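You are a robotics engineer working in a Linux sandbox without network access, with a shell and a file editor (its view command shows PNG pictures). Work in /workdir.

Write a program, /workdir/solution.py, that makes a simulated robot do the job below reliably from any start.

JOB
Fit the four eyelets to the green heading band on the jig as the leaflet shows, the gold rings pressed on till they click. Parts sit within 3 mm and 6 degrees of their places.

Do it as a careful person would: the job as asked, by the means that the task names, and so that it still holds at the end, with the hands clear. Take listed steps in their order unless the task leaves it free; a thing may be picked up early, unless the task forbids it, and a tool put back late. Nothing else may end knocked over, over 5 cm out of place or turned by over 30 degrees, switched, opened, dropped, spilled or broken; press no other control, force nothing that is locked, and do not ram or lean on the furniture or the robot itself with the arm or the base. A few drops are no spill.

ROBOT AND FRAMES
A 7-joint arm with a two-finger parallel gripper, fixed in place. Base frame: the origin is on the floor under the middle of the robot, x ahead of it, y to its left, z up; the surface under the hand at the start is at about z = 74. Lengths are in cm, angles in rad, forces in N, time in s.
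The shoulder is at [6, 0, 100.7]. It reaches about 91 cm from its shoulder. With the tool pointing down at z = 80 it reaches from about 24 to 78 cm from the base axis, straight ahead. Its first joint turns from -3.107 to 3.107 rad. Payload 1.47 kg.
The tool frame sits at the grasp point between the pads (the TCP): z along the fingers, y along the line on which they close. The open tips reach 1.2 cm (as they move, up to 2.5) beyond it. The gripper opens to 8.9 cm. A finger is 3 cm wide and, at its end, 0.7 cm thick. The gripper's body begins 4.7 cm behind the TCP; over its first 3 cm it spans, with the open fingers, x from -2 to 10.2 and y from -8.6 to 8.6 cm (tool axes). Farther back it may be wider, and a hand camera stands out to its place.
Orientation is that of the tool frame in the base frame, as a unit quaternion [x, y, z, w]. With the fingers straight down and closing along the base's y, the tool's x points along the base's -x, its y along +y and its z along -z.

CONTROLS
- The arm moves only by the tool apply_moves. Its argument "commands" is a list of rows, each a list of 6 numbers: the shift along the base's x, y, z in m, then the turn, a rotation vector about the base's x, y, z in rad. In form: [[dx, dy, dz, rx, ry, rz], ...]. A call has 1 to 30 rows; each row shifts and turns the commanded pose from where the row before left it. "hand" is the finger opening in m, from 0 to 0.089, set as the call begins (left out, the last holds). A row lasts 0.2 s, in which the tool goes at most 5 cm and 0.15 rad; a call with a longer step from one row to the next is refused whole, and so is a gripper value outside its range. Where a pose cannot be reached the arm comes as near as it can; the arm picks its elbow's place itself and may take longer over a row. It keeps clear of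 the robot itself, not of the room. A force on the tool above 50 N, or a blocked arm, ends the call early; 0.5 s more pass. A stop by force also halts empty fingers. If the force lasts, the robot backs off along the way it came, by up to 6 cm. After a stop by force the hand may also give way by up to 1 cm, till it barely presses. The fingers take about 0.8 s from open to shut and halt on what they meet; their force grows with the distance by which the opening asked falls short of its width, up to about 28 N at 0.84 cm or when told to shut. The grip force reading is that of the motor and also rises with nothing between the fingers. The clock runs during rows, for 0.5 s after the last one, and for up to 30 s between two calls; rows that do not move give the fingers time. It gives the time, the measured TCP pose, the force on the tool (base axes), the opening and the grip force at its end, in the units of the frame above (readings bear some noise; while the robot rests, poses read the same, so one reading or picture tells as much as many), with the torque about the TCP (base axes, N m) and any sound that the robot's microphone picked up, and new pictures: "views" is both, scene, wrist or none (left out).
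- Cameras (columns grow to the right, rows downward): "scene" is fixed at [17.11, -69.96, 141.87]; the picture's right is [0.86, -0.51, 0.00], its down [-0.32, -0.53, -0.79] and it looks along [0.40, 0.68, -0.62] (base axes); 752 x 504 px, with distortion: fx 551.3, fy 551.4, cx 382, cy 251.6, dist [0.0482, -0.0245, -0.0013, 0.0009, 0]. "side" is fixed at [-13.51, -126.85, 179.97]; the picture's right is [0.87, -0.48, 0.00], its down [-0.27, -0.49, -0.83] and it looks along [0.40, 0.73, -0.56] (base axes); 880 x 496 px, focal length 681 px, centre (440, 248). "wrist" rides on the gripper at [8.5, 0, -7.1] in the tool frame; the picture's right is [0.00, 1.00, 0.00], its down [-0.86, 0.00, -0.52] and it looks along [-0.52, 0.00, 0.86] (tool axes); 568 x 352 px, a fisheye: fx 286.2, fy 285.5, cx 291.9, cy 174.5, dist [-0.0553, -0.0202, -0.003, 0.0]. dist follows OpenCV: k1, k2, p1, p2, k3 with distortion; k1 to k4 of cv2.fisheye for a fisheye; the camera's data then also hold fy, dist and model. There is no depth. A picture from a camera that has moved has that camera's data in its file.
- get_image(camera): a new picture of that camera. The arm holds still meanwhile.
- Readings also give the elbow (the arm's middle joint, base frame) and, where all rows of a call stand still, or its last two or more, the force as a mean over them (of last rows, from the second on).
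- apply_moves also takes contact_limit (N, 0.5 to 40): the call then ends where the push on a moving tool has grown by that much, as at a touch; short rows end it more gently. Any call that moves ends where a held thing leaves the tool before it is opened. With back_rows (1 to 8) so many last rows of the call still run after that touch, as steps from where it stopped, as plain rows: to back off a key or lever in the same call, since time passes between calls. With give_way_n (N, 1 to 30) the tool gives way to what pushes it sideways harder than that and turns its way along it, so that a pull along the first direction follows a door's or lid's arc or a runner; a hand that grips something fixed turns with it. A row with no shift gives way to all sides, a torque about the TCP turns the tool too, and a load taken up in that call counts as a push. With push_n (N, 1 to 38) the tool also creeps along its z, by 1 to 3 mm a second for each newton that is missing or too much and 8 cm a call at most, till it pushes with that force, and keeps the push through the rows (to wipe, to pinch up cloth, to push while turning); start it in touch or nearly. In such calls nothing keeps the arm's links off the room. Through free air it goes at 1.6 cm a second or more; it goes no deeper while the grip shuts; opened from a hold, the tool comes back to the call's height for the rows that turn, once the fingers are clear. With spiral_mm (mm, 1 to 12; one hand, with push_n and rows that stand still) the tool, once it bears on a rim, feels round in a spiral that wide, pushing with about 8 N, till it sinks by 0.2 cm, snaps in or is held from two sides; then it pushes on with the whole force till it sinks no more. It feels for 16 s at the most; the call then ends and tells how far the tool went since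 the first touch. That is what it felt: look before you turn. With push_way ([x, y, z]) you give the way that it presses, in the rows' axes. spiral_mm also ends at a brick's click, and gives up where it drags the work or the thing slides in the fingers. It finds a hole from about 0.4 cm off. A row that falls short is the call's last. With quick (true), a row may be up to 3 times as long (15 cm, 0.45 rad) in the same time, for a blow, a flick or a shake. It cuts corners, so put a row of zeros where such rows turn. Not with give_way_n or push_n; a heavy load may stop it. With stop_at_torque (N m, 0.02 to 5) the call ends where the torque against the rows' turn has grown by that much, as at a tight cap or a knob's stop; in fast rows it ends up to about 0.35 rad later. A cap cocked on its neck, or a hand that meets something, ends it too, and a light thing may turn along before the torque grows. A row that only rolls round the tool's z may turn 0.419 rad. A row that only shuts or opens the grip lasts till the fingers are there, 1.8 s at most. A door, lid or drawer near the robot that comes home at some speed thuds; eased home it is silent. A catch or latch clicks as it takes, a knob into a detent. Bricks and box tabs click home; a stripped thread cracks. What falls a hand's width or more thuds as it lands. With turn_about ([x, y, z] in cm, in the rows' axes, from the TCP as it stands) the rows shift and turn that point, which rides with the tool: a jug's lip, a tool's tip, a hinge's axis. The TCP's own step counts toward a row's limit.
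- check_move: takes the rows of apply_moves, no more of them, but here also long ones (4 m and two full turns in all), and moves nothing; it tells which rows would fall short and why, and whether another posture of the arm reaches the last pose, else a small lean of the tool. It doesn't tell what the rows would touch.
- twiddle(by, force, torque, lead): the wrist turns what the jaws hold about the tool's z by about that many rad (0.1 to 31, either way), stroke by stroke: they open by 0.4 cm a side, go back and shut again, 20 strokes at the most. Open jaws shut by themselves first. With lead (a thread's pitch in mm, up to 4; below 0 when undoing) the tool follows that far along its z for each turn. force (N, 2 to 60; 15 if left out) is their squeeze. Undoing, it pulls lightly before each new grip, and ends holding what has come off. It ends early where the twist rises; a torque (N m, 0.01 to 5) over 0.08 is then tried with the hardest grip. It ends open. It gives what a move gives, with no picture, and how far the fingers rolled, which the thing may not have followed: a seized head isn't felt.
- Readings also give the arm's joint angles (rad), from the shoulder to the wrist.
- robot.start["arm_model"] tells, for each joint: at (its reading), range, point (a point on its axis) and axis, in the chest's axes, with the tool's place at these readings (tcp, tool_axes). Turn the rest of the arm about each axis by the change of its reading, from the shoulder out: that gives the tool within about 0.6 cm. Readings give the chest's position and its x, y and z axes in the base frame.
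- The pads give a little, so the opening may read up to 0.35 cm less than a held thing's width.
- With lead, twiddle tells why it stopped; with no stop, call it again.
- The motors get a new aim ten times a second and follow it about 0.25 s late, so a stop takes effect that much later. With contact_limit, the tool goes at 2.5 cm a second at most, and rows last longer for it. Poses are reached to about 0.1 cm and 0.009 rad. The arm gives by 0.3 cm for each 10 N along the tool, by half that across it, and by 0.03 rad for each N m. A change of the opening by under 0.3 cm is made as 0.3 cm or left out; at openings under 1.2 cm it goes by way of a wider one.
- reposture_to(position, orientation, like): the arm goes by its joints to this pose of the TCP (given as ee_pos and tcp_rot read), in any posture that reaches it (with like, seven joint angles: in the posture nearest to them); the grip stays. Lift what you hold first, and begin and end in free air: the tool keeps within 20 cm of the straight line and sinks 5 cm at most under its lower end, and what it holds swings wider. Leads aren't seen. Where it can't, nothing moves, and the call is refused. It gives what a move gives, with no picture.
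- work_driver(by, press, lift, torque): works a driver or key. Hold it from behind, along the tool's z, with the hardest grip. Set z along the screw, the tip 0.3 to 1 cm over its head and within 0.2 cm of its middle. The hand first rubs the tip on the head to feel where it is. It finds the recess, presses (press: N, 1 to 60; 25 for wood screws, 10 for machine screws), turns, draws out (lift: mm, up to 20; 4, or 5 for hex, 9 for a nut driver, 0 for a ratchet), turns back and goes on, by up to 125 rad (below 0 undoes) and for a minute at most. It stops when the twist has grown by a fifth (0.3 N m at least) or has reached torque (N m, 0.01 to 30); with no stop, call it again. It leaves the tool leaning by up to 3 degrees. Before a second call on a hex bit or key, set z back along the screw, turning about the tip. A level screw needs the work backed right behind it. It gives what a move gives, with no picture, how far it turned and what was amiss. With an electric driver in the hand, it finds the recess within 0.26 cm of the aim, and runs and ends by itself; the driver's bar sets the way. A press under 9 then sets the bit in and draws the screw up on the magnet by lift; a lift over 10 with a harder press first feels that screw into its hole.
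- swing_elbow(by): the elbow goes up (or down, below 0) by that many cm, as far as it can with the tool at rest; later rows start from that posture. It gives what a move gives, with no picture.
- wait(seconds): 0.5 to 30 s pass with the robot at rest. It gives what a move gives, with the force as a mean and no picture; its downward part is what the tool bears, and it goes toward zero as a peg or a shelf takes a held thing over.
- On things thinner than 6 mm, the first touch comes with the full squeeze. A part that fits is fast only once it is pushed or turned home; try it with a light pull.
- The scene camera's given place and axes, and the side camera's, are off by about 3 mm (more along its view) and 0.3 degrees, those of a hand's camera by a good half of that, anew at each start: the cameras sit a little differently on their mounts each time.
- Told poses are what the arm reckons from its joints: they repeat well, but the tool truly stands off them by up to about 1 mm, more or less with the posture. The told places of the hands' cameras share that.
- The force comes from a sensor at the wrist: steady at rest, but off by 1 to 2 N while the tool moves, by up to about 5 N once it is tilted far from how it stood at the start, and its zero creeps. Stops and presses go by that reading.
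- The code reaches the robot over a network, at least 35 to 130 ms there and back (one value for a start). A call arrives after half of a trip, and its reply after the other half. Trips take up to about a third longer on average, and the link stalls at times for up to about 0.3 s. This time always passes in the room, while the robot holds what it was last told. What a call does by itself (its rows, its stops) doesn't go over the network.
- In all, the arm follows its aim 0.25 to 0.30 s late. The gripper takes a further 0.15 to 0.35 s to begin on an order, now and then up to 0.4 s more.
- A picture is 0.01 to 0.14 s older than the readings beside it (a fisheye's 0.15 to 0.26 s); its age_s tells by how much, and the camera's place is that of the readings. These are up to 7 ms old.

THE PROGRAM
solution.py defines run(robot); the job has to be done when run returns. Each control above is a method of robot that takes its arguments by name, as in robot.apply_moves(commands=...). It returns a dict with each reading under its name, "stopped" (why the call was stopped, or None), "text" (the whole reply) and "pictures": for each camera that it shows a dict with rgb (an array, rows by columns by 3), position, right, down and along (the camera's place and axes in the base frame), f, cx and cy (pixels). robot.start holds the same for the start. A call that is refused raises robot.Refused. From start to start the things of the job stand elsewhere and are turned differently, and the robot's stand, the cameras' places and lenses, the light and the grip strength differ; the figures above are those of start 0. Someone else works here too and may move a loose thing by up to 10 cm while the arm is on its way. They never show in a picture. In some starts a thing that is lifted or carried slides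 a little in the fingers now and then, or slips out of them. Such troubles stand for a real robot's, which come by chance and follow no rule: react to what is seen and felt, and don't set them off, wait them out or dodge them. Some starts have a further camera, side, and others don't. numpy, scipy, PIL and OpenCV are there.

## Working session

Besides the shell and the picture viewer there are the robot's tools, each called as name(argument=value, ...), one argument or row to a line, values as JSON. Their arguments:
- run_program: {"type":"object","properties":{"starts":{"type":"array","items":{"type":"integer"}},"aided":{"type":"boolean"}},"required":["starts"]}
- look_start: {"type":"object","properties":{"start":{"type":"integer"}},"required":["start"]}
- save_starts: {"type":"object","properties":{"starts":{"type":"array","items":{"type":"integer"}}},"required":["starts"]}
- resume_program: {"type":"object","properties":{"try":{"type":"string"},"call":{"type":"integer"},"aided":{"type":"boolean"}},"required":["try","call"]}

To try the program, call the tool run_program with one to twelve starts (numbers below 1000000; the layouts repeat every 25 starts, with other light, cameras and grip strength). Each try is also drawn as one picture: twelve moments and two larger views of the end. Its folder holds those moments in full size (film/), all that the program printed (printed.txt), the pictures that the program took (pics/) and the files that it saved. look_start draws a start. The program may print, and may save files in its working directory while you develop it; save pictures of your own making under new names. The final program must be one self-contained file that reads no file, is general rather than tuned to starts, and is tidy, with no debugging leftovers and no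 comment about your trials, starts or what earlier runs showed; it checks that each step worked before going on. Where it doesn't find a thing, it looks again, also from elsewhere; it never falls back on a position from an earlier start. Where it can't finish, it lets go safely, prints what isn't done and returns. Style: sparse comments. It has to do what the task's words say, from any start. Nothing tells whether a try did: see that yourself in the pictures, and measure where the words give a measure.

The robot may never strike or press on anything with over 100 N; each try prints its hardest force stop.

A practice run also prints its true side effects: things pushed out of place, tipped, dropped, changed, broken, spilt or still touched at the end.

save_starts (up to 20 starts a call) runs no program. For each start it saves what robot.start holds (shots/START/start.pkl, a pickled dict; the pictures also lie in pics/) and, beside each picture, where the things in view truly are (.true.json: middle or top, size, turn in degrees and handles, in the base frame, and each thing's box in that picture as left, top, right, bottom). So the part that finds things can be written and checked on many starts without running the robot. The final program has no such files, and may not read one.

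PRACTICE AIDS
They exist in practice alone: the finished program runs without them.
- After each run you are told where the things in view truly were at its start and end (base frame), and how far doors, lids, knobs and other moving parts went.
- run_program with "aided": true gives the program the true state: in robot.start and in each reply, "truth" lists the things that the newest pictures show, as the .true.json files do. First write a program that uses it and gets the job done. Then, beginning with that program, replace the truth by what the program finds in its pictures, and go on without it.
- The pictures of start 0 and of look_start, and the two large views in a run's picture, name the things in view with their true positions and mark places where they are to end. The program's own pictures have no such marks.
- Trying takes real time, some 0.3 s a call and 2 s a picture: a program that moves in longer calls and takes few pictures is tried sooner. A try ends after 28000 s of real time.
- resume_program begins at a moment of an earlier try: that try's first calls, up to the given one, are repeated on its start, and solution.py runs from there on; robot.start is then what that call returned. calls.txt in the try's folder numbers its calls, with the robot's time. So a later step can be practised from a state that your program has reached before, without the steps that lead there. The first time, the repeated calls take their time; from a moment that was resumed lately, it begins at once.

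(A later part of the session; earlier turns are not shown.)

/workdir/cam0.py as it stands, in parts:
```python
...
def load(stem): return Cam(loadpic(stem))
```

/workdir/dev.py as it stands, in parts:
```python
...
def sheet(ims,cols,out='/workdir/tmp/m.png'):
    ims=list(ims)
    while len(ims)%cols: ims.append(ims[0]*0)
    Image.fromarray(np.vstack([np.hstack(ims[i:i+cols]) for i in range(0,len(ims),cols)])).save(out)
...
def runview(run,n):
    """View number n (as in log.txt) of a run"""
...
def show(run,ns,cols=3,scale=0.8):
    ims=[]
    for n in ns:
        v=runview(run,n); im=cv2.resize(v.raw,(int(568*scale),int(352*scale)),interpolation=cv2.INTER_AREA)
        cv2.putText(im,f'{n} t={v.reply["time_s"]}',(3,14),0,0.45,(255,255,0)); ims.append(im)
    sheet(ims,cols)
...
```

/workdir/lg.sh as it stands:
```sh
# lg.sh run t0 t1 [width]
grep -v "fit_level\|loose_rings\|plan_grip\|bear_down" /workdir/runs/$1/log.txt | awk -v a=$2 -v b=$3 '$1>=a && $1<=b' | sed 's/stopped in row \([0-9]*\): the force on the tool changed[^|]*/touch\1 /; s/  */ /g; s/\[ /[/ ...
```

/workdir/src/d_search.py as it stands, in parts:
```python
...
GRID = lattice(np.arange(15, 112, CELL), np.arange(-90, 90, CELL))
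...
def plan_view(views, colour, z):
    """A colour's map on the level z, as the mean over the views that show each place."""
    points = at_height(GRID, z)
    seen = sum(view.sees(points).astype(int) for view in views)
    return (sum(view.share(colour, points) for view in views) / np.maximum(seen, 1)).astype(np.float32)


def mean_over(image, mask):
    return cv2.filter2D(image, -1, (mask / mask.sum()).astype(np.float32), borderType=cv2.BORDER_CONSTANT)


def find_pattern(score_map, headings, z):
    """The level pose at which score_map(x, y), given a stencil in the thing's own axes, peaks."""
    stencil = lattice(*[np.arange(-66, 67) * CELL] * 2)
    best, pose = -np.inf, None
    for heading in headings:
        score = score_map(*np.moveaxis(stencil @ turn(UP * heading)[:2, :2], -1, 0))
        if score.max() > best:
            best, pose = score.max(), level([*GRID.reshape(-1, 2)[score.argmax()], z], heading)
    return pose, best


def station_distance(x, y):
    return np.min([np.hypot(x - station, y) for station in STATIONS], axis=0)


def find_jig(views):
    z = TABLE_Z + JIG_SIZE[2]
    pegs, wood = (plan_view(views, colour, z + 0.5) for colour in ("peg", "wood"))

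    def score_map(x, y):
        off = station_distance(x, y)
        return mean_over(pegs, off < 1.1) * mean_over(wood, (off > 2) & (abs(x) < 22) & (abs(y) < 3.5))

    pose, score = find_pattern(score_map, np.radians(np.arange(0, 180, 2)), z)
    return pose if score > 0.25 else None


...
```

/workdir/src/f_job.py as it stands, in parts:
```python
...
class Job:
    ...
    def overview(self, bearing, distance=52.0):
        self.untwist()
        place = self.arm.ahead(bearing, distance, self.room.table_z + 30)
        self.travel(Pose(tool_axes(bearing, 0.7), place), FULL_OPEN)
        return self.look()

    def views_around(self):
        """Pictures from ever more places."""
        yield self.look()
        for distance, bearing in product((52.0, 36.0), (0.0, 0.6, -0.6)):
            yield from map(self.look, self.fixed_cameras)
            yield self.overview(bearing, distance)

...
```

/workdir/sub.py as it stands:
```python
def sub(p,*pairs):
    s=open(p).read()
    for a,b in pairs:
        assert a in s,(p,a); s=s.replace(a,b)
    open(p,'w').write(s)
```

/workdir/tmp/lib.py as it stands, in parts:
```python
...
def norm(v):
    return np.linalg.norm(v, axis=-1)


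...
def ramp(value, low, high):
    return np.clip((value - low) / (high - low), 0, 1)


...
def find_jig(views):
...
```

```bash
cd /workdir && cat src/f_job.py
```

```text
# ---------------------------------------------------------------- the job

TRAVEL_H = 4.6
HOVER_H = 3.3
FLUSH = 0.0
BAND_TOP = FLANGE_H + BAND_SIZE[2]
REST_OFFSET = 13.0
PRESS_OPENING = 2.5
BACK_LEAN, TOPPLE = -0.62, 1.95


@dataclass(eq=False)
class Part:
    name: str
    shape: Shape
    colour: str      # by which it is spotted from afar
    contrast: float  # how clearly it has to stand out
    width: float     # where it is gripped
    squeeze: float   # the opening asked for to grip it
    depths: tuple    # heights of the finger tips over its underside, the best first
    reaches: tuple   # the edge searches that suit it where it lies
    inset: float     # how far from their lower corners leaning pads take it

    @property
    def opening(self):
        return self.width + 1.3

    def grip_pose(self, frame, depth, lean):
        ahead = np.clip(lean / 0.3, -1, 1) * max(1.5 * np.cos(lean) - self.inset, 0)
        return tips_at(frame @ level([ahead, 0, depth]), self.width, lean)


COLLAR_RING = Part("collar ring", COLLAR, "white", 0.45, 2 * BARREL_R, 0, (FLANGE_H + 0.1,), (10, 6, 3, 3, 0, 0), 0.45)
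GOLD_RING = Part("gold ring", GOLD, "gold", 0.28, 2 * RING_R, 0, (-0.1, FLUSH), (10, 6, 3, 2, 2), 0.3)
HEADING_BAND = Part("heading band", BAND, "green", 0.45, BAND_SIZE[1], BAND_SIZE[1] - 0.45, (-0.5, FLUSH),
                    (14, 10, 6, 3, 2, 2), 0.3)
OVERTURNED = {COLLAR_RING: replace(COLLAR_RING, shape=COLLAR.overturned(), width=2 * RING_R, depths=(0.7,)),
              GOLD_RING: replace(GOLD_RING, shape=GOLD.overturned(), depths=(0.2,), inset=0.45)}


def tips_at(frame, opening, lean=0.0):
    """The tool's pose with the lowest corners of its finger tips level with the frame."""
    axes = tool_axes(0, lean)
    return frame @ Pose(axes, UP * 1.5 * abs(np.sin(lean)) - axes[:, 2] * tip_reach(opening))


class Job:
    def __init__(self, robot):
        self.robot, self.arm, self.room = robot, Arm(robot), Room()
        self.gains = white_balance(robot.start["pictures"]["wrist"]["rgb"])
        self.fixed_cameras = [name for name in robot.start["pictures"] if name != "wrist"]
        self.eye = self.arm.tool.inv()(robot.start["pictures"]["wrist"]["position"])
        self.mount = None
        self.held = self.hold = None
        self.failed_grips = []
        self.collars, self.band_laid, self.clicked = set(), False, set()

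    # ---- looking and travelling

    def look(self, camera="wrist"):
        picture = self.robot.get_image(camera=camera)["pictures"][camera]
        return View(picture, self.gains, self.mount, self.arm.reply) if camera == "wrist" else View(picture)

    def seat(self, station, height=0.0):
        return self.room.jig([station, 0, height])

    def is_free(self, tool, opening):
        return (self.arm.spare_reach(tool) > 0.8 and abs(self.arm.spin(tool)) < 2.3
                and tool(body_points(opening))[:, 2].min() > self.room.table_z + 2.5
                and self.room.clearance(tool(hand_points(opening))) > 0.3)

    def travel(self, goal, opening=None):
        """Go up, across and down to the goal, round the leaflet if it is in the way."""
        arm = self.arm
        hand = hand_points(max(arm.opening, opening or 0))

        def raised(tool):
            return tool.shifted(UP * max(0, self.room.table_z + TRAVEL_H - tool(hand)[:, 2].min()))

        def drawn_in(tool, by):
            out = (tool.p - arm.shoulder) * [1, 1, 0]
            return tool.shifted(-out / norm(out) * np.clip(norm(out) - 40, 0, by))

        def clearance(route):
            poses = [pose for a, b in zip(route, route[1:]) for pose in arm.between(a, b, 2.0)]
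            return min(self.room.clearance(pose(hand)) for pose in poses)

        start, end = raised(arm.aim), raised(goal)
        if start.p[2] > arm.aim.p[2] + 0.1:
            arm.go(start, step=1.5)
        routes = [[start, end]] + [[start, drawn_in(start, by), drawn_in(end, by), end] for by in (10, 20, 35)]
        enough = min(3.0, *(self.room.clearance(pose(hand)) - 0.1 for pose in (start, end)))
        route = max(routes, key=lambda r: min(clearance(r), enough))
        arm.go(*route[1:], goal, step=3.0 if self.held else 4.5, opening=opening)

    def untwist(self):
        if self.arm.twisted:
            bearing = self.arm.bearing(self.arm.tool.p)
            self.travel(Pose(tool_axes(bearing), self.arm.ahead(bearing, 44, self.room.table_z + 18)))
            self.arm.untwist()

    def look_at(self, point, height, heading=None):
        """A picture with the finger tips that high over the point."""
        self.untwist()
        spins = (0, 0.4, -0.4, 0.8, -0.8, 1.4, -1.4) if heading is None else (heading - self.arm.bearing(point),)
        for back, spin, lean in product((0, 4, 9), spins, (0, 0.3, 0.55, 0.8)):
            frame = level(point + UP * height, self.arm.bearing(point) + spin) @ level([-back, 0, 0])
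            tool = tips_at(frame, 0, lean)
            if self.is_free(tool, FULL_OPEN) and self.arm.spare_reach(tool) > 2:
                self.travel(tool, FULL_OPEN)
                return self.look()
        raise Mishap("a place could not be looked at")

    def overview(self, bearing, distance=52.0):
        self.untwist()
        place = self.arm.ahead(bearing, distance, self.room.table_z + 30)
        self.travel(Pose(tool_axes(bearing, 0.7), place), FULL_OPEN)
        return self.look()

    def views_around(self):
        """Pictures from ever more places."""
        yield self.look()
        for distance, bearing in product((52.0, 36.0), (0.0, 0.6, -0.6)):
            yield from map(self.look, self.fixed_cameras)
            yield self.overview(bearing, distance)

    # ---- getting to know the table

    def survey(self):
        room = self.room
        views = [self.look()] + [self.overview(bearing) for bearing in (-0.4, 0.6, 0.0)]
        fixed = [self.look(name) for name in self.fixed_cameras]
        room.outline = find_table(views + fixed, room.table_z)
        room.leaflet = find_leaflet(views[1:], room.table_z) or find_leaflet(fixed, room.table_z)
        room.jig = next(filter(None, (find_jig([view]) for view in self.views_around())), None)
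        if room.jig is None:
            raise Mishap("the jig was not found")
        self.touch_jig()
        views = [self.look_at(self.seat(station), height, heading) for heading, station, height in
                 ((1.5, 0, 11), (1.5, 10, 5), (0, 10, 5), (0, 0, 12), (0, -10, 5), (-1.5, -10, 5), (-1.5, 0, 11))]
        jig, mount, quality = calibrate(views, room.jig)
        if quality < 0.6:
            raise Mishap("the jig's pegs could not be measured")
        room.jig, self.mount = jig, mount

    def touch_jig(self):
        room = self.room
        tool = tips_at(level(room.jig.p), 0)
        self.travel(tool.shifted(UP * HOVER_H), opening=0)
        if not (self.arm.feel(tool.shifted(UP * 0.6), 3, 0.4) or self.arm.feel(tool.shifted(-UP * 1.5), 2.5, 0.08)):
            raise Mishap("the jig was not felt")
        room.jig = room.jig.shifted(UP * (self.arm.tool.p[2] - tool.p[2]))
        room.table_z = room.jig.p[2] - JIG_SIZE[2]

    # ---- taking a part

    def loose_rings(self, part, view):
        """Where the view shows rings that aren't fitted yet; any that lie on the jig come first."""
        done = self.collars if part is COLLAR_RING else self.clicked
        spots = [spot for spot in find_rings(view, part.colour, self.room.table_z + 1.2, part.contrast)
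                 if self.room.inside_table(spot) > 1.5 and self.room.off_leaflet(spot) > 0
                 and all(norm(np.cross(self.seat(station, 0.8) - spot, view.pose.p - spot))
                         > 1.5 * norm(view.pose.p - spot) for station in done)]
        return sorted(spots, key=lambda spot: station_distance(*self.room.jig.inv()(spot)[:2]) > 5.5)

    def measure_ring(self, part, views, spot):
        """The fit of the ring that the last view shows nearest to the spot. Drops views that it has outdated."""
        spots = [s for s in self.loose_rings(part, views[-1]) if norm((s - spot)[:2]) < 14]
        if not spots:
            return None
        spot = min(spots, key=lambda s: norm(s - spot))
        sight = views[-1].pose.p - spot
        stances = [np.eye(3)] + [turn(turn(UP * a) @ [0.45, 0, 0]) for a in np.arange(5) * 0.4 * np.pi]
        guesses = [(shape, Pose(R, spot + sight / sight[2] * rise - R[:, 2] * 0.5))
                   for shape, rise, R in product((part.shape, OVERTURNED[part].shape), (-0.4, 1.2), stances)]

        def doubt(fit):
            sunk = self.room.table_z - fit.shape.lowest(fit.pose)
            return 0.5 * max(0, sunk - 0.3) + 0.05 * (fit.shape is not part.shape) + 0.1 * fit.pose.tilt

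        def best(views, guesses):
            return best_of((fit_free(shape, views, pose, reaches=part.reaches) for shape, pose in guesses), doubt)

        fit = best(views[-1:], guesses)
        if len(views) > 1:
            joint = best(views, [(fit.shape, fit.pose)] + guesses)
            if joint.quality > fit.quality - 0.2:
                fit = joint
            else:
                del views[:-1]
        if fit.pose.tilt < 0.08:
            fit = fit_level(fit.shape, views, level(fit.pose.p), rise=1.0, reaches=part.reaches)
        fitted = any(norm(fit.pose.p - self.seat(station, BAND_TOP)) < 0.7 for station in self.clicked)
        return fit if fit.quality > 0.4 and not fitted else None

    def plan_grip(self, part, frames, leans, views):
        """Of the part's equivalent frames, the one that is best to grip, and the tool's pose for it."""
        arm, room = self.arm, self.room
        plans = [(frame, part.grip_pose(frame, depth, lean), abs(lean) + 2 * (depth != part.depths[0]))
                 for frame, lean, depth in product(frames, leans, part.depths)]
        plans = [p for p in plans if arm.spare_reach(p[1]) > 0.8 and abs(arm.spin(p[1])) < 2.3]
        if plans:
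            hand = hand_points(part.opening)
            costs = np.array([
                cost + 0.1 * arm.spin(tool) ** 2 + 0.3 * tool.angle_to(arm.tool)
                + 0.2 * max(0, 3 - arm.spare_reach(tool)) + 0.5 * max(0, 2.5 - room.clearance(tool(hand)))
                + sum(3 * ramp(tool.angle_to(other), 0.6, 0.2) for other in self.failed_grips
                      if norm(tool.p - other.p) < 4)
                for _, tool, cost in plans])
            covers = [view.without(frames[0](self.extent(part))) for view in views]
            for margin, weight in ((0.1, 8.0), (0.7, 1.0)):
                tips = np.array([tool(finger_points(part.width, part.opening, margin)) for _, tool, _ in plans])
                costs += weight * np.maximum(room.heights(tips, views, covers) - tips[..., 2], 0).max(axis=1)
            for frame, tool, _ in (plans[index] for index in np.argsort(costs)):
                if all(self.is_free(tool.shifted(frame.axis * rise), part.opening) for rise in (0, 3.5)):
                    return frame, tool
        raise Mishap(f"a {part.name} lies where it can't be gripped")

    @staticmethod
    def extent(part):
        """Points that span the part, in pieces short enough to stay convex in a fisheye's picture."""
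        if part is HEADING_BAND:
            return [box_points((x - 5, -part.width / 2, 0), (x + 5, part.width / 2, BAND_SIZE[2]), 1) for x in STATIONS]
        return [np.vstack([circle(24) * r + UP * h for r, h in np.vstack(part.shape.sections)])]

    def approach_ring(self, part, spot):
        """Hover over the ring near the spot till a fresh picture confirms the grip."""
        views, above = [self.look_at(spot, 8.0)], None
        for _ in range(6):
            fit = self.measure_ring(part, views, spot)
            if fit is None:
                return None
            lying, spot = part if fit.shape is part.shape else OVERTURNED[part], fit.pose.p
            frames = [Pose(aligning(UP, fit.pose.axis) @ turn(UP * (self.arm.bearing(spot) + spin)), spot)
                      for spin in np.radians(np.arange(-130, 131, 10))]
            frame, tool = self.plan_grip(lying, frames, np.arange(-3, 12) / 10, views)
            hover, above = above, tool.shifted(frame.axis * 3.5)
            if hover and len(views) > 1 and norm(above.p - hover.p) < 1 and above.angle_to(hover) < 0.3:
                return lying, frame, tool
            self.travel(above, lying.opening)
            views = views[-2:] + [self.look()]
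        return None

    def find_ring(self, part):
        tried, trouble = [], f"no loose {part.name} was found"
        for view in self.views_around():
            for spot in self.loose_rings(part, view):
                if sum(norm(spot - other) < 3 for other in tried) < 2:
                    tried.append(spot)
                    try:
                        found = self.approach_ring(part, spot)
                    except Mishap as mishap:
                        found, trouble = None, str(mishap)
                    if found:
                        return found
        raise Mishap(trouble)

    def take_band(self):
        part, z = HEADING_BAND, self.room.table_z + REST_H + BAND_SIZE[2]
        guess = next(filter(None, (find_band([view], z) for view in self.views_around())), None)
        views = [self.look_at(guess.p, 15.0, wrap(guess.heading + np.pi / 2, np.pi))] if guess else []
        guess = guess and find_band(views, z)
        if guess is None:
            raise Mishap("the heading band was not found")
        pose = guess.shifted(-UP * BAND_SIZE[2])
        for height in (7.0, 3.5, None):
            fit = fit_free(BAND, views, pose, twist=(0.1, 0.1, 0.1), reaches=part.reaches)
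            if fit.quality < 0.55 or fit_level(BAND, views[-1:], fit.pose, 0.05, reaches=(2,)).quality < 0.4:
                raise Mishap("the heading band could not be measured")
            pose = fit.pose
            frame, tool = self.plan_grip(part, [pose, pose @ level([0, 0, 0], np.pi)], [0.0], views)
            if height:
                self.travel(tool.shifted(frame.axis * height), part.opening)
                views.append(self.look())
        self.grip(part, frame, tool)

    def grip(self, part, frame, tool):
        arm = self.arm
        self.failed_grips.append(tool)
        arm.settle(tool.shifted(frame.axis * 1.8))
        if arm.feel(tool, 3.0, 0.2):
            if norm(arm.tool.p - tool.p) > 0.35 - min(0, part.depths[0] + 0.1):
                raise Mishap(f"the fingers met something beside a {part.name}")
            arm.go(arm.tool.shifted(UP * (tip_reach(part.width) - tip_reach(part.opening) + 0.05)))
        arm.set_opening(part.squeeze)
        if abs(arm.opening - part.width) > 0.4:
            arm.set_opening(max(part.opening, arm.opening + 0.5))
            raise Mishap(f"the grip on a {part.name} failed")
        self.held, hold = part, arm.tool.inv() @ frame
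        self.hold = Pose(hold.R, hold.p * [1, 0, 1])
        self.check_hold(resting=True)
        arm.go(arm.aim.shifted(UP * 1.5), step=0.5)
        self.failed_grips.pop()

    @property
    def holding(self):
        return self.held is not None and self.arm.opening > self.held.width - 0.35

    def check_hold(self, resting=False):
        """Measure how the part sits between the fingers; gives the picture and how far the part has shifted."""
        part, hold, tool = self.held, self.hold, self.arm.tool
        if not self.holding:
            raise Mishap(f"a {part.name} slipped out of the fingers")
        view = self.look()

        def fit(sink, start=(0, 0)):
            def place(values, _):
                return tool @ Pose(turn([0, values[3], values[4]]) @ hold.R, hold.p + values[:3])
            return fit_outline(part.shape, [view], place, [0.6, 0.1, sink, 0.3, 0.01],
                               start=[start[0], 0, 0, start[1], 0])

        # Depth shows poorly, so it is left free only once the part is seen to have shifted.
        best = fit(1e-3)
        if not resting and (abs(best.values[0]) > 0.15 or abs(best.values[3]) > 0.05 or best.quality < 0.45):
            best = best_of(fit(0.4, start) for start in product((0, -0.5, 0.5), (0, -0.3, 0.3)))
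        if best.quality > 0.3:
            self.hold = tool.inv() @ best.pose
        elif not resting:
            raise Mishap(f"a {part.name} could not be made out between the fingers")
        return view, norm(self.hold.p - hold.p) + 2 * self.hold.angle_to(hold)

    # ---- putting a part down

    def carrying(self, pose):
        """The tool's pose that brings the held part to this pose."""
        return pose @ self.hold.inv()

    def height_over(self, target):
        return (self.arm.tool @ self.hold).p[2] - target.p[2]

    def release(self):
        part, self.held = self.held, None
        self.arm.ease_off()
        self.arm.set_opening(part.opening)

    def let_go(self):
        """Set down whatever is held on what lies under it, and lift the hand clear."""
        arm = self.arm
        if self.holding:
            if arm.push < 3:
                arm.feel(arm.aim.shifted(-UP * (self.height_over(level(UP * self.room.table_z)) + 0.5)), step=0.25)
            self.release()
        self.held = None
        arm.rise(np.clip(self.room.table_z + 10 - arm.tool.p[2], 0, 6), 1.2)

    def bring_over(self, target, height, marker=None):
        """Carry the part to just over the target, checking its hold and, by the marker, the target."""
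        for _ in range(3):
            hover = target.shifted(UP * HOVER_H)
            if marker:
                eye = self.carrying(hover)(self.eye) - hover.p
                hover = hover.shifted(-target.R[:, 0] * (4.8 - HOVER_H * (eye @ target.R[:, 0]) / eye[2]))
            self.travel(self.carrying(hover))
            view, change = self.check_hold()
            if change < 0.4:
                break
        if marker:
            seen = fit_level(marker, [view], level(at_height(target.p, self.room.jig.p[2])), 0.2, reaches=(5, 3, 0, 0))
            if seen.quality > 0.6 and norm(seen.values[:2]) < 0.3:
                target = target.shifted(seen.values[:3])
        self.arm.settle(self.carrying(target.shifted(UP * height)))
        return target

    def put_onto(self, target, entry, enough, marker=None):
        """Lower the part over what stands entry high on the target, till it is less than enough above it."""
        arm = self.arm
        for _ in range(3):
            exact = self.bring_over(target, entry + 0.45, marker)
            arm.feel(self.carrying(exact.shifted(-UP * 0.3)))
            for options in (dict(give_way_n=1.5), dict(spiral_mm=5)):
                if self.holding and self.height_over(target) > enough:
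                    arm.press(7, **options)
            if self.height_over(target) < max(enough, entry - 0.35):
                return self.release()
            arm.ease_off()
        raise Mishap(f"a {self.held.name} would not go on")

    def ring_target(self, point):
        for spin in (0, 0.5, -0.5, 1, -1, 1.6, -1.6):
            target = level(point, self.arm.bearing(point) + spin)
            if self.is_free(self.carrying(target), self.held.opening):
                return target
        raise Mishap(f"a {self.held.name} sits too far askew in the fingers")

    def bare_place(self):
        """A place with nothing but table round it, facing sideways, where the hand can lie nearly flat."""
        arm, z = self.arm, self.room.table_z
        view = self.look_at(arm.ahead(0, 38, z), 25.0)
        areas = box_points((-7, -5, 0), (4, 5, 0), 0.5), box_points((-17, -9, 0), (17, 9, 0), 0.7)
        places = [level(arm.ahead(bearing, 34, z), bearing + np.pi / 2) for bearing in np.arange(-7, 8) / 10]
        return max(places, key=lambda place: sum(view.share("table", place(area)).mean() for area in areas))

    def turn_over(self, part, spot):
        """Set the ring down on a bare place, tip it past upright there and let it topple."""
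        place = self.bare_place()
        found = self.approach_ring(part, spot)
        if found is None:
            raise Mishap(f"a {part.name} was lost from sight")
        lying = found[0]
        self.grip(*found)
        self.bring_over(place, 1.0)
        self.let_go()
        tool = lying.grip_pose(place, FLUSH, BACK_LEAN)
        self.travel(tool.shifted(UP * TRAVEL_H))
        self.grip(lying, place, tool)
        self.travel(self.carrying(place @ Pose(turn([0, -TOPPLE, 0]), UP * (RING_R + TRAVEL_H))))
        self.let_go()

    # ---- the leaflet's steps

    def sits(self, shape, view, station, height=0.0, least=0.55):
        reaches = (6, 3, 2, 2) if shape is GOLD else (6, 3, 0, 0)
        fit = fit_level(shape, [view], level(self.seat(station, height)), reaches=reaches)
        return fit.quality > least and norm(fit.values[:2]) < 0.27

    def inspect(self):
        """For each thing that may be seen round a peg, the stations that show it."""
        shown = {"collar": set(), "cloth": set(), "band": set(), "gold": set()}
        for pair in sorted((STATIONS[:2], STATIONS[2:]), key=lambda p: norm(self.seat(p[0]) - self.arm.tool.p)):
            view = self.look_at(self.seat(np.mean(pair)), 9.0)
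            for station in pair:
                green = np.mean(view.share("green", self.seat(station, BAND_TOP) + 2.5 * circle(24)) > 0.5)
                rim = self.sits(RIM, view, station)
                for name, seen in (("collar", rim and self.sits(FLANGE, view, station)),
                                   ("cloth", green > 0.15),
                                   ("band", rim and green > 0.85),
                                   ("gold", self.sits(GOLD, view, station, BAND_TOP, 0.4))):
                    if seen:
                        shown[name].add(station)
        return shown

    def place_ring(self, part, stations):
        """Put a loose ring on the farthest of the stations, so that later ones needn't pass over it."""
        lying, frame, tool = self.find_ring(part)
        if lying is not part:
            return self.turn_over(part, frame.p)
        self.grip(part, frame, tool)
        station = max(stations, key=lambda s: norm(self.seat(s) - frame.p))
        if part is COLLAR_RING:
            self.put_onto(self.ring_target(self.seat(station)), PEG_H, 0.25, PEG)
        else:
            self.put_onto(self.ring_target(self.seat(station, BAND_TOP)), COLLAR_H - BAND_TOP, 0.32, RIM)

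    def band_target(self, point):
        heading = (self.arm.tool @ self.hold).heading
        return level(point, heading + wrap(self.room.jig.heading - heading, np.pi))

    def lay_band(self):
        self.take_band()
        self.put_onto(self.band_target(self.seat(0, FLANGE_H)), COLLAR_H - FLANGE_H, 0.35)

    def put_band_back(self):
        self.take_band()
        rest = max((self.room.jig([0, side * REST_OFFSET, 0]) for side in (-1, 1)), key=norm)
        self.bring_over(self.band_target(rest), 2.5)
        self.let_go()

    def press_home(self, station, spin):
        """Press the gold ring that lies on its collar from above, ever harder, till it clicks."""
        arm, point = self.arm, self.seat(station, BAND_TOP + GOLD_H + 0.6)
        tool = tips_at(level(point, arm.bearing(point) + spin), PRESS_OPENING)
        self.travel(tool.shifted(UP * 1.5), PRESS_OPENING)
        arm.settle(tool)
        before = arm.clicks
        if arm.feel(tool.shifted(-UP), 3, 0.1):
            for _ in range(16):
                if arm.clicks > before or arm.push > 42 or arm.bear_down(tool, 0.22):
                    break
        if arm.clicks > before:
            self.clicked.add(station)
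        arm.rise(2.0)
        return station in self.clicked

    def advance(self):
        """Look at the jig and take the step that is due; true once the job is seen to be done."""
        if self.mount is None:
            self.survey()
        shown, every = self.inspect(), set(STATIONS)
        banded = shown["band"] | shown["gold"]
        self.band_laid = banded == every or self.band_laid and bool(self.clicked or len(banded) >= 2)
        self.collars = every if self.band_laid else shown["collar"]
        if self.band_laid:
            for station in shown["gold"] - self.clicked:
                if not any(self.press_home(station, spin) for spin in (0, 1.2)):
                    self.turn_over(GOLD_RING, self.seat(station))
                    return False
            if self.clicked == every:
                return shown["gold"] == every == shown["cloth"]
            self.place_ring(GOLD_RING, every - self.clicked)
        elif shown["cloth"]:
            self.put_band_back()
        elif self.collars == every:
            self.lay_band()
        else:
            self.place_ring(COLLAR_RING, every - self.collars)
        return False

    def missing(self):
        count = len(STATIONS)
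        return (f"{count - len(self.collars)} collar rings are not on their pegs, "
                f"the band is {'on' if self.band_laid else 'not on'} the jig, "
                f"{count - len(self.clicked)} gold rings are not pressed home")


def run(robot):
    job, done, troubles = Job(robot), False, []
    for _ in range(36):
        try:
            done = job.advance()
        except (Mishap, robot.Refused) as mishap:
            troubles.append(str(mishap))
            job.let_go()
        if done or troubles[-4:] == troubles[-1:] * 4 != []:
            break
    job.let_go()
    job.arm.move(job.arm.aim.shifted(UP * 6), opening=FULL_OPEN)
    if done:
        print("All four eyelets are fitted and have clicked.")
    else:
        print(f"Not done: {job.missing()} ({troubles[-1] if troubles else 'a step could not be confirmed'}).")
```

View /workdir/start0/pics/000_scene.png

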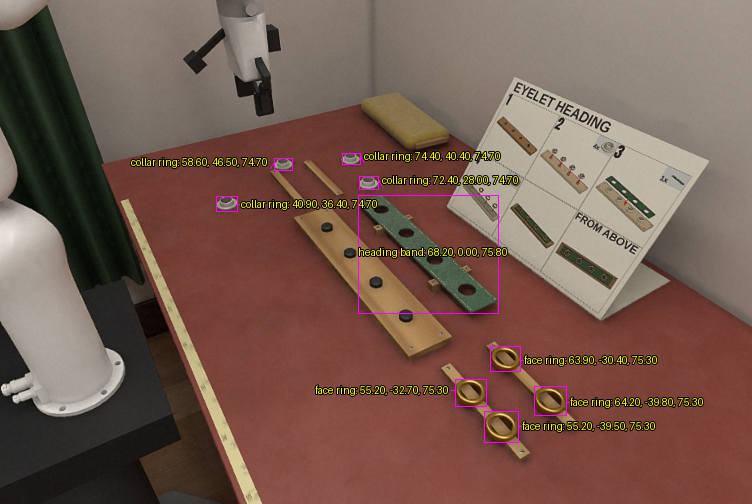

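View /workdir/start0/pics/000_wrist.png

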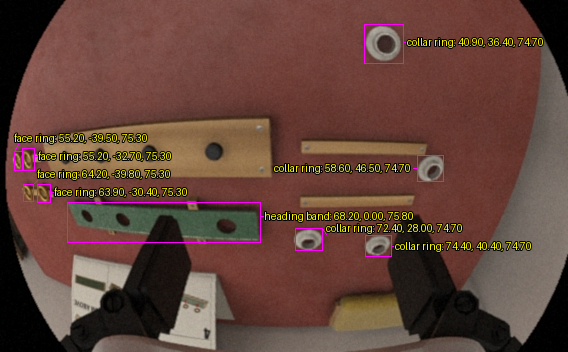

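```bash
cd /workdir && ls runs | head -80; ls shots; ls tmp; cat shots/9/*.true.json 2>/dev/null | head -c 3000; ls shots/9 shots/9/pics
```

```text
003_start0
004_start0
005_start0
007_start3
007_start33
007_start36
007_start64
007_start7
007_start9
008_start0
009_start0
010_start0
011_start0
012_start1
012_start10
012_start11
012_start12
012_start2
012_start3
012_start4
012_start5
012_start6
012_start7
012_start8
012_start9
013_start8
014_start0
015_start0
016_start12
016_start34
016_start36
0
1
10
11
12
13
14
2
25
26
27
28
29
3
30
31
32
33
34
35
36
37
38
39
4
5
51
53
58
6
60
64
7
8
9
a.py
dims.py
e1.py
e2.py
leaf.png
lib.py
m.png
mount0.pkl
moved.py
src_v1
t1.py
t2.py
t3.py
shots/9:
pics
start.pkl

shots/9/pics:
000_scene.json
000_scene.png
000_scene.true.json
000_side.json
000_side.png
000_side.true.json
000_wrist.json
000_wrist.png
000_wrist.true.json
```

```bash
cd /workdir && cat tmp/e2.py; sh lg.sh 016_start34 0 400 220 | head -60; cat tmp/t3.py
```

```text
def _flip(job,part,avoid=()):
    global FLUSH
    v=job.overview(-0.6 if part is GOLD_RING else 0.6)
    spot=[s for s in job.loose_rings(part,v) if all(norm(s-a)>8 for a in avoid)][0]
    if part is COLLAR_RING: FLUSH=0.45
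    try: job.turn_over(part,spot)
    except Mishap as m: print(m); job.let_go()
    FLUSH=0
    return at_height(job.arm.tool([0,0,-1]),74.5)
def _exp(robot):
    job=Job(robot); job.survey(); A=[]
    for part in (GOLD_RING,COLLAR_RING):
        p=_flip(job,part,A); A.append(p)
        f=job.approach_ring(part,p); print(f and (f[0] is part,f[1].p),_N[0])
        job.let_go()
_run=_exp
 20.2 feel P[55. 10. 78.54] ax[0. 0. -1.] h0.00 3 0.40 -> None | [55.0, 10.04, 78.61] F[-0.2, 0.0, 0.1] w0.0 g20.3 
 22.9 feel P[55. 10. 76.44] ax[0. 0. -1.] h0.00 2.50 0.08 -> touch11 | [55.05, 10.05, 77.94] F[-0.2, 0.0, 0.3] w0.0 g20.8 
 42.9 survey -> None jig P[55.14 9.95 75.5] ax[0. 0. 1.] h1.57 leaf P[81. 0.8 74.] ax[0. 0. 1.] h0.00 mount [-0.06 -0.13 0.04] table [19.4 -71.6] [105.4 71.6]
 51.1 untwist -> None | [42.32, -24.93, 92.01] F[-0.2, 0.1, 0.0] w8.88 g0.0 
 53.6 bare_place -> P[37.32 -13.21 74.] ax[0. 0. 1.] h1.17 
 57.1 measure_ring gold ring [V17wr] [63.8 -39.6 75.2] -> F(P[64.14 -39.91 74.99] ax[-0.15 -0.06 0.99] h-0.00 GOLD v[0.02 0.04 0.69 0.06 -0.15 0.] q0.97 a0.74) 
 60.2 measure_ring gold ring [V17wr, V18wr] [64.14 -39.91 74.99] -> F(P[64.13 -39.9 74.95] ax[0. 0. 1.] h0.00 GOLD v[0.01 0. -0. -0. 0. 0.] q0.81 a0.66) 
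 60.2 approach_ring -> [gold ring, P[64.13 -39.9 74.95] ax[0. 0. 1.] h-1.13, P[64.2 -40.05 77.33] ax[0.04 -0.09 -1.] h-1.13] 
 65.9 feel P[64.2 -40.05 77.33] ax[0.04 -0.09 -1.] h-1.13 3.00 0.20 -> None | [64.24, -40.08, 77.28] F[-0.1, -0.1, -0.1] w5.76 g0.1 
 67.9 set_opening 0 -> None | [64.26, -40.07, 77.34] F[0.0, 0.0, 0.0] w4.48 g27.5 
 67.9 check_hold {'resting': True} -> [V19wr, 0.13] P[-0.51 0.1 2.36] ax[0.11 0. -0.99] h-0.00 w4.48 last F(P[64.05 -39.88 74.94] ax[0. -0. 1.] h-1.13 GOLD v[-0.06 0.1 -0. -0. 0.] q0.67 a0.56)
 69.6 grip -> None J[-0.503, 0.986, -0.147, 1.098, 0.082, 0.976, 0.506]
 76.0 check_hold -> [V20wr, 0.18] P[-0.55 -0.04 2.36] ax[0.09 0. -1.] h-0.00 w4.48 last F(P[37.06 -13.12 77.34] ax[-0. -0.01 1.] h1.17 GOLD v[-0.05 -0.14 0. 0.01 0.] q0.94 a0.46)
 82.0 feel P[37.49 -12.89 75.91] ax[0.04 0.09 -1.] h1.17 {'step': 0.25} -> touch6 | [37.56, -12.92, 76.53] F[0.5, -0.3, 0.8] w4.48 g27.7 
 83.5 set_opening 5.80 -> None | [37.45, -12.88, 76.52] F[0.2, -0.3, 0.2] w5.76 g0.1 
 85.3 let_go -> None 
 92.5 feel P[37.49 -12.8 76.78] ax[-0.23 -0.54 -0.81] h1.17 3.00 0.20 -> None | [37.53, -12.77, 76.77] F[0.0, 0.1, 0.0] w5.76 g0.0 
 94.5 set_opening 0 -> None | [37.54, -12.77, 76.81] F[0.4, -0.2, 0.0] w4.48 g27.8 
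 94.5 check_hold {'resting': True} -> [V21wr, 0.33] P[1.43 0.03 2.57] ax[-0.63 0. -0.77] h0.00 w4.48 last F(P[37.44 -13.09 73.89] ax[-0.02 -0.06 1.] h1.17 GOLD v[0.19 0.03 0. 0.07 -0.] q0.71 a0.56)
 96.2 grip -> None J[-0.703, 0.159, 0.62, 2.536, -0.892, 0.934, -0.536]
 105.7 feel P[36.14 -15.9 72.97] ax[0.38 0.88 -0.3] h1.18 {'step': 0.25} -> touch16 | [36.16, -15.89, 76.75] F[0.2, -0.2, 0.4] w4.4 g25.9 
 107.1 set_opening 5.80 -> None | [36.15, -15.89, 76.74] F[0.2, -0.2, 0.4] w5.8 g0.1 
 108.9 let_go -> None 
 108.9 turn_over gold ring [63.8 -39.6 75.2] -> None 
 115.8 untwist -> None | [44.92, -20.57, 91.91] F[0.3, -0.4, -0.3] w5.8 g0.0 
 117.6 measure_ring gold ring [V22wr] [35.76 -16.78 74.5] -> F(P[35.27 -15.87 73.73] ax[-0. 0. 1.] h0.00 GOLD v[-0.04 0.03 -0.08 -0. -0. 0.] q0.88 a0.75) 
 120.0 measure_ring gold ring [V22wr, V23wr] [35.27 -15.87 73.73] -> F(P[35.38 -15.89 73.84] ax[-0. 0. 1.] h0.00 OVERTURNED v[-0.08 0.05 -0.14 -0. -0. 0.] q0.87 a0.62) 
 120.0 approach_ring -> [gold ring, P[35.38 -15.89 73.84] ax[-0. 0. 1.] h-0.50, P[35.38 -15.89 76.39] ax[0. -0. -1.] h-0.50] 
 122.7 let_go -> None 
 130.3 bare_place -> P[39.83 3.42 74.] ax[0. 0. 1.] h1.67 
 133.2 measure_ring collar ring [V26wr] [56.2 25.6 75.2] -> F(P[56.06 25.46 74.34] ax[0.12 -0.24 0.96] h0.06 COLLAR v[-0.46 -0.47 -1.61 0.11 -0.31 -0.] q0.69 a0.89) 
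 136.5 measure_ring collar ring [V26wr, V27wr] [56.06 25.46 74.34] -> F(P[56.11 25.47 74.43] ax[0.12 -0.24 0.96] h-0.05 COLLAR v[-0.07 -0.03 0.08 0.11 0.55 0.] q0.72 a0.84) 
 136.5 approach_ring -> [collar ring, P[56.11 25.47 74.43] ax[0.12 -0.24 0.96] h0.98, P[56.38 24.55 77.48] ax[-0.22 0.07 -0.97] h1.02] 
 141.7 feel P[56.38 24.55 77.48] ax[-0.22 0.07 -0.97] h1.02 3.00 0.20 -> touch7 | [56.56, 24.36, 78.38] F[0.0, -0.1, 0.7] w4.28 g0.0 
 141.7 grip RAISED Mishap('the fingers met something beside a collar ring')
 141.7 turn_over RAISED Mishap('the fingers met something beside a collar ring')
 143.5 let_go -> None 
 147.8 untwist -> None | [45.63, 19.15, 91.92] F[0.2, -0.5, -0.2] w4.28 g0.0 
 149.8 measure_ring collar ring [V28wr] [56.72 24.32 74.5] -> F(P[56.04 25.5 74.32] ax[0.12 -0.24 0.96] h-0.05 COLLAR v[-0.95 -0.35 -1.63 0.11 0.55 0.] q0.71 a0.89) 
 152.5 measure_ring collar ring [V28wr, V29wr] [56.04 25.5 74.32] -> F(P[56.15 25.55 74.56] ax[0.11 -0.24 0.96] h-0.05 COLLAR v[-1.12 -0. -1.39 0.12 0.55 0.] q0.79 a0.83) 
 152.5 approach_ring -> [collar ring, P[56.15 25.55 74.56] ax[0.11 -0.24 0.96] h0.30, P[56.59 24.82 77.53] ax[-0.01 0.27 -0.96] h0.27] 
 155.5 let_go -> None 
import sys; sys.path.insert(0,'/workdir')
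from dev import *
FACE=Shape("gold",[section(1.68,2.25,0.7,0.8)])
def even(v,pose):
    ring=circle(36)
    b=np.array([v.sample(v.rgb[...,1],v.project(pose(ring*r+UP*0.8))) for r in (1.85,1.96,2.07)])
    ok=v.sees(pose(ring*2+UP*0.8)); b=b[:,ok]
    lo,hi=np.percentile(b,[20,80]); return lo/hi
ims=[]
def ev(run,ns,p,showit=False):
    V=[runview(run,n) for n in ns]; out=f'{run} {ns}'
    for sh,re_ in ((GOLD,GOLD_RING.reaches),(GOLD.overturned(),GOLD_RING.reaches),(FACE,(10,6,3,3,0,0))):
        f=fit_free(sh,V,level(p),reaches=re_)
        out+=f' | {f.pose.p.round(2)} t{f.pose.tilt:.2f} q{f.quality:.2f} a{f.accuracy:.2f}'
    print(out,[round(even(v,f.pose),2) for v in V])
    if showit: ims.append(draw(V[-1],[(FACE,f.pose)],size=300))
ev('015_start0',(26,27),[39.2,-3.8,74],1); ev('016_start36',(23,24),[38.13,-13.49,74],1); ev('016_start34',(22,23),[35.4,-15.9,74],1); ev('016_start12',(20,21),[46.9,-12.7,74],1)
for s in (1,2,3,4,5,6,9,10,11,12):
    for l in open(f'runs/012_start{s}/log.txt'):
        m=re.search(r'measure_ring  gold ring \[V(\d+)wr, V(\d+)wr\].*-> P\[([^]]*)\]',l)
        if m: ev(f'012_start{s}',(int(m[1]),int(m[2])),np.array(m[3].split(),float),s==11); break
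sheet(ims,5)
```

```bash
cd /workdir && cat > tmp/t4.py <<'EOF'
import sys; sys.path.insert(0,'/workdir')
from dev import *
ims=[]
for run,n in (('016_start34',26),('016_start34',17),('016_start36',17)):
    v=runview(run,n); top=v.rgb.max(axis=2)
    g=v.maps['gold']
    m=np.dstack([g,g*ramp(top,0.55,0.8),v.maps['wood']])*255*v.clear[...,None]
    ims+= [v.raw,m.astype(np.uint8)]
sheet(ims,2)
EOF
python3 tmp/t4.py
```

```text
(no output)
```

View /workdir/tmp/m.png

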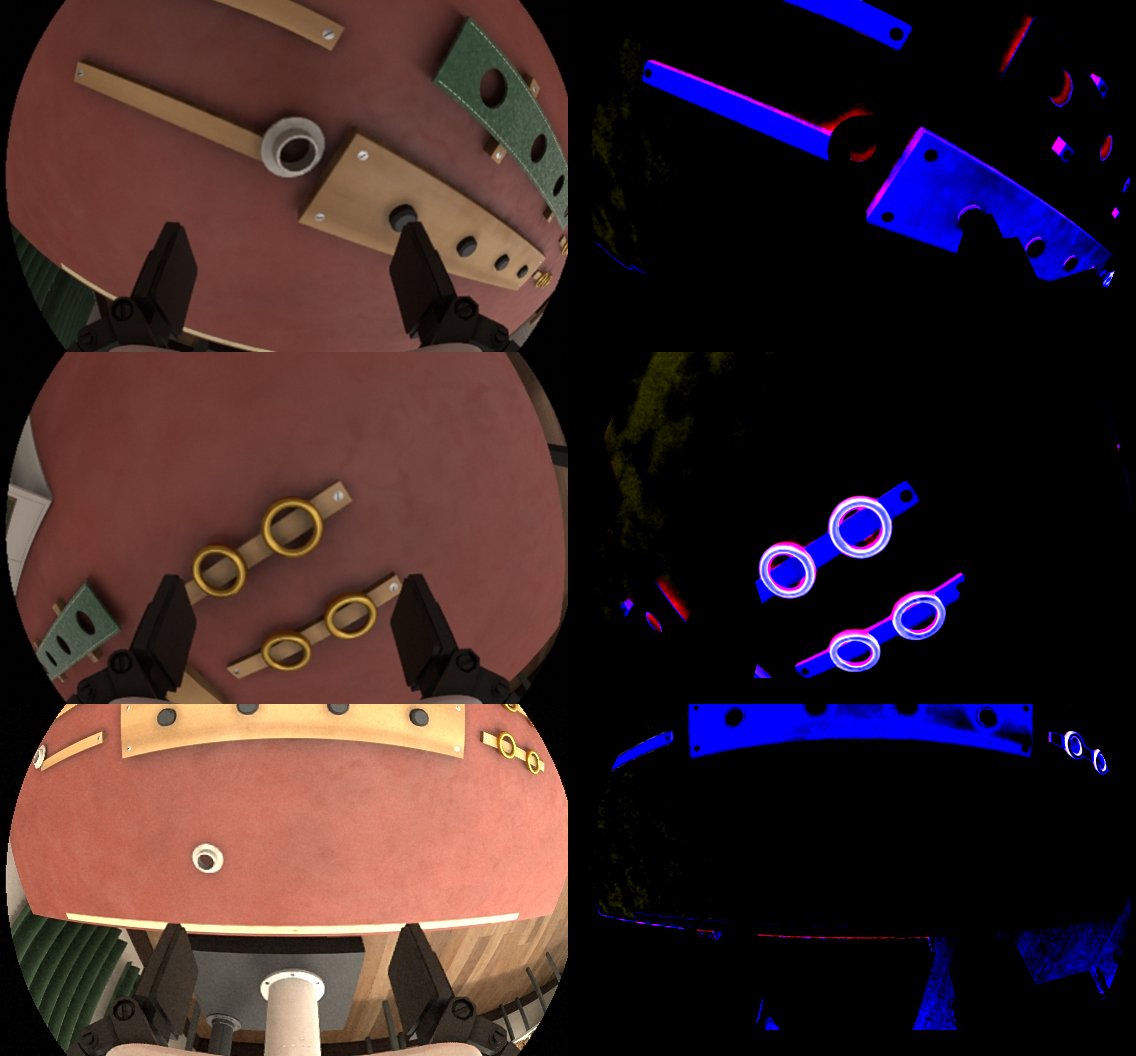

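```bash
cd /workdir && cat > tmp/t4.py <<'EOF'
import sys; sys.path.insert(0,'/workdir')
from dev import *
run='016_start34'
M=pickle.load(open(f'runs/{run}/meta.pkl','rb')); print([m['camera'] for m in M[:9]])
for n in range(1,8):
    v=runview(run,n); p=find_jig([v]); print(n,p and (p.p,p.heading))
show(run,range(1,10))
EOF
python3 tmp/t4.py; for s in 0 1 2 3 4 5 6 7 8 9 10 11 12 13 14; do python3 -c "
import json
t=json.load(open('shots/$s/pics/000_scene.true.json'))
t=t if isinstance(t,list) else t.get('things',t)
print($s,[ (x.get('middle') or x.get('top')) for x in t if 'band' in str(x.get('name'))])"; done; grep -h survey runs/01[256]*/log.txt | cut -c1-90
```

```text
['wrist', 'wrist', 'wrist', 'wrist', 'scene', 'side', 'wrist', 'wrist', 'wrist']
1 (array([55. ,  0. , 75.5]), np.float64(1.5707963267948963))
2 (array([ 57. , -84.4,  75.5]), np.float64(0.0))
3 None
4 None
5 (array([54.6,  0.8, 75.5]), np.float64(1.5707963267948963))
6 (array([55.4,  0. , 75.5]), np.float64(1.5707963267948963))
7 (array([55. , 10. , 75.5]), np.float64(1.5707963267948963))
0 [None]
1 [None]
2 [None]
3 [None]
4 [None]
5 [None]
6 [None]
7 [None]
8 [None]
9 [None]
10 [None]
11 [None]
12 [None]
13 [None]
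14 [None]
  45.4 survey   -> True jig P[ 55.17 -10.    75.55] ax[0. 0. 1.] h1.57 leaf P[ 77.8 -20.4 
  46.8 survey   -> True jig P[55.11  0.01 75.49] ax[0. 0. 1.] h1.57 leaf P[ 75. -10.  74.]
  46.5 survey   -> True jig P[55.16 -0.01 75.51] ax[0. 0. 1.] h1.57 leaf P[81.  -0.8 74. ]
  45.7 survey   -> True jig P[60.12  0.01 75.44] ax[0. 0. 1.] h1.57 leaf P[85.   7.6 74. ]
  46.2 survey   -> True jig P[55.3  -0.08 75.51] ax[0. 0. 1.] h1.57 leaf P[80.6 -0.8 74. ]
  46.7 survey   -> True jig P[ 55.23 -10.02  75.46] ax[0. 0. 1.] h1.57 leaf P[79. -6. 74.]
  47.2 survey   -> True jig P[55.18  0.05 75.53] ax[0. 0. 1.] h1.57 leaf P[79.   3.6 74. ]
  46.4 survey   -> True jig P[55.15 -0.08 75.53] ax[0. 0. 1.] h1.57 leaf P[ 79. -14.  74.]
  46.4 survey   -> True jig P[55.23  0.11 75.51] ax[0. 0. 1.] h1.57 leaf P[79.  -9.2 74. ]
  46.4 survey   -> True jig P[55.32 -0.02 75.49] ax[0. 0. 1.] h1.57 leaf P[79.   1.6 74. ]
  46.2 survey   -> True jig P[55.2   9.93 75.5 ] ax[0. 0. 1.] h1.57 leaf P[80.6  5.6 74. ]
  46.3 survey   -> True jig P[55.16  0.03 75.49] ax[0. 0. 1.] h1.57 leaf P[81.   0.8 74. ]
  45.8 survey   -> None jig P[55.15 -0.05 75.5 ] ax[0. 0. 1.] h1.57 leaf P[ 83.4 -10.4  74
  52.7 survey   -> None jig P[60.12  0.   75.45] ax[0. 0. 1.] h1.57 leaf P[85.   7.6 74. ]
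  42.9 survey   -> None jig P[55.14  9.95 75.5 ] ax[0. 0. 1.] h1.57 leaf P[81.   0.8 74. ]
  45.9 survey   -> None jig P[55.24 -0.09 75.51] ax[0. 0. 1.] h1.57 leaf P[81.4 -0.8 74. ]
```

View /workdir/tmp/m.png

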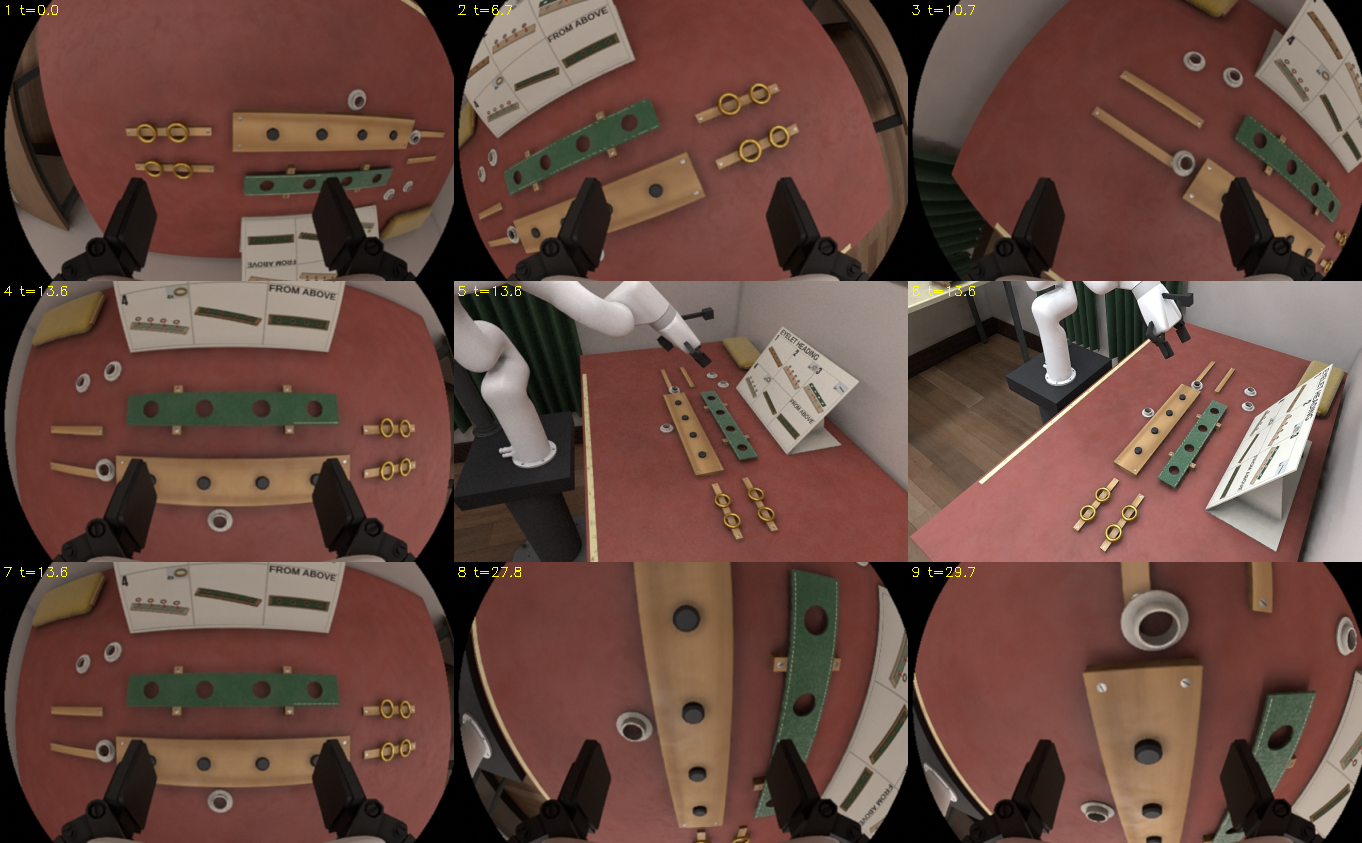

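```bash
cd /workdir && python3 - <<'EOF'
from sub import sub
sub('src/d_search.py',
('''    pegs, wood = (plan_view(views, colour, z + 0.5) for colour in ("peg", "wood"))

    def score_map(x, y):
        off = station_distance(x, y)
        return mean_over(pegs, off < 1.1) * mean_over(wood, (off > 2) & (abs(x) < 22) & (abs(y) < 3.5))
''','''    pegs = np.log(cv2.blur(plan_view(views, "peg", z + 0.7), (3, 3)) + 0.02)
    wood = plan_view(views, "wood", z)

    def score_map(x, y):
        off = station_distance(x, y)
        board = (off > 2) & (abs(x) < 22.5) & (abs(y) < 3.5)
        around = (abs(x) < 27) & (abs(y) < 7.5) & ((abs(x) > 24) | (abs(y) > 5.5))
        return np.exp(mean_over(pegs, off < 0.6)) * (mean_over(wood, board) - mean_over(wood, around))
'''),('np.arange(-66, 67)','np.arange(-70, 71)'))
sub('src/f_job.py',
('''        room.jig = next(filter(None, (find_jig([view]) for view in self.views_around())), None)
''','''        room.jig = find_jig(views + fixed + [self.overview(0.0, 38.0)]) or find_jig(list(self.views_around()))
'''))
EOF
cat > tmp/t4.py <<'EOF'
import sys; sys.path.insert(0,'/workdir')
from dev import *
fp=lib.find_pattern
def spy(score_map,headings,z):
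    maps=[]
    def sm(x,y): maps.append(score_map(x,y)); return maps[-1]
    pose,best=fp(sm,headings,z); M=np.max(maps,0)
    print('  ',pose.p[:2],round(pose.heading,2),'best %.2f second %.2f'%(best,M[norm(GRID-pose.p[:2])>3].max()),end='')
    return pose,best
lib.find_pattern=spy
for run in sorted(os.path.basename(d) for d in glob.glob('runs/01[256]*')):
    M=pickle.load(open(f'runs/{run}/meta.pkl','rb'))
    V=[runview(run,m['n']) for m in M if m['reply']['time_s']<18]
    t=time.time(); print(run,len(V),end=''); find_jig(V); print(' %.1f'%(time.time()-t))
EOF
python3 tmp/t4.py
```

```text
012_start1 7   [ 55. -10.] 1.57 best 0.77 second 0.23 1.4
012_start10 8   [55.  -0.4] 1.57 best 0.76 second 0.23 1.3
012_start11 8   [55.   0.4] 1.57 best 0.65 second 0.20 1.3
012_start12 7   [60.2  0. ] 1.57 best 0.81 second 0.24 1.3
012_start2 7   [55.  0.] 1.57 best 0.79 second 0.23 1.2
012_start3 7   [ 55.4 -10. ] 1.57 best 0.66 second 0.21 1.3
012_start4 8   [55.4  0. ] 1.57 best 0.64 second 0.20 1.3
012_start5 8   [55.  0.] 1.57 best 0.73 second 0.23 1.3
012_start6 8   [55.  0.] 1.57 best 0.67 second 0.21 1.3
012_start7 8   [55.4  0. ] 1.57 best 0.61 second 0.29 1.3
012_start8 7   [55.4 10. ] 1.57 best 0.67 second 0.26 1.3
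012_start9 8   [55.4  0. ] 1.57 best 0.67 second 0.33 1.3
015_start0 8   [55.  0.] 1.57 best 0.62 second 0.22 1.3
016_start12 7   [60.2  0. ] 1.57 best 0.81 second 0.24 1.3
016_start34 7   [55.  0.] 1.57 best 0.82 second 0.45 1.3
016_start36 8   [55.  0.] 1.57 best 0.79 second 0.23 1.4
```

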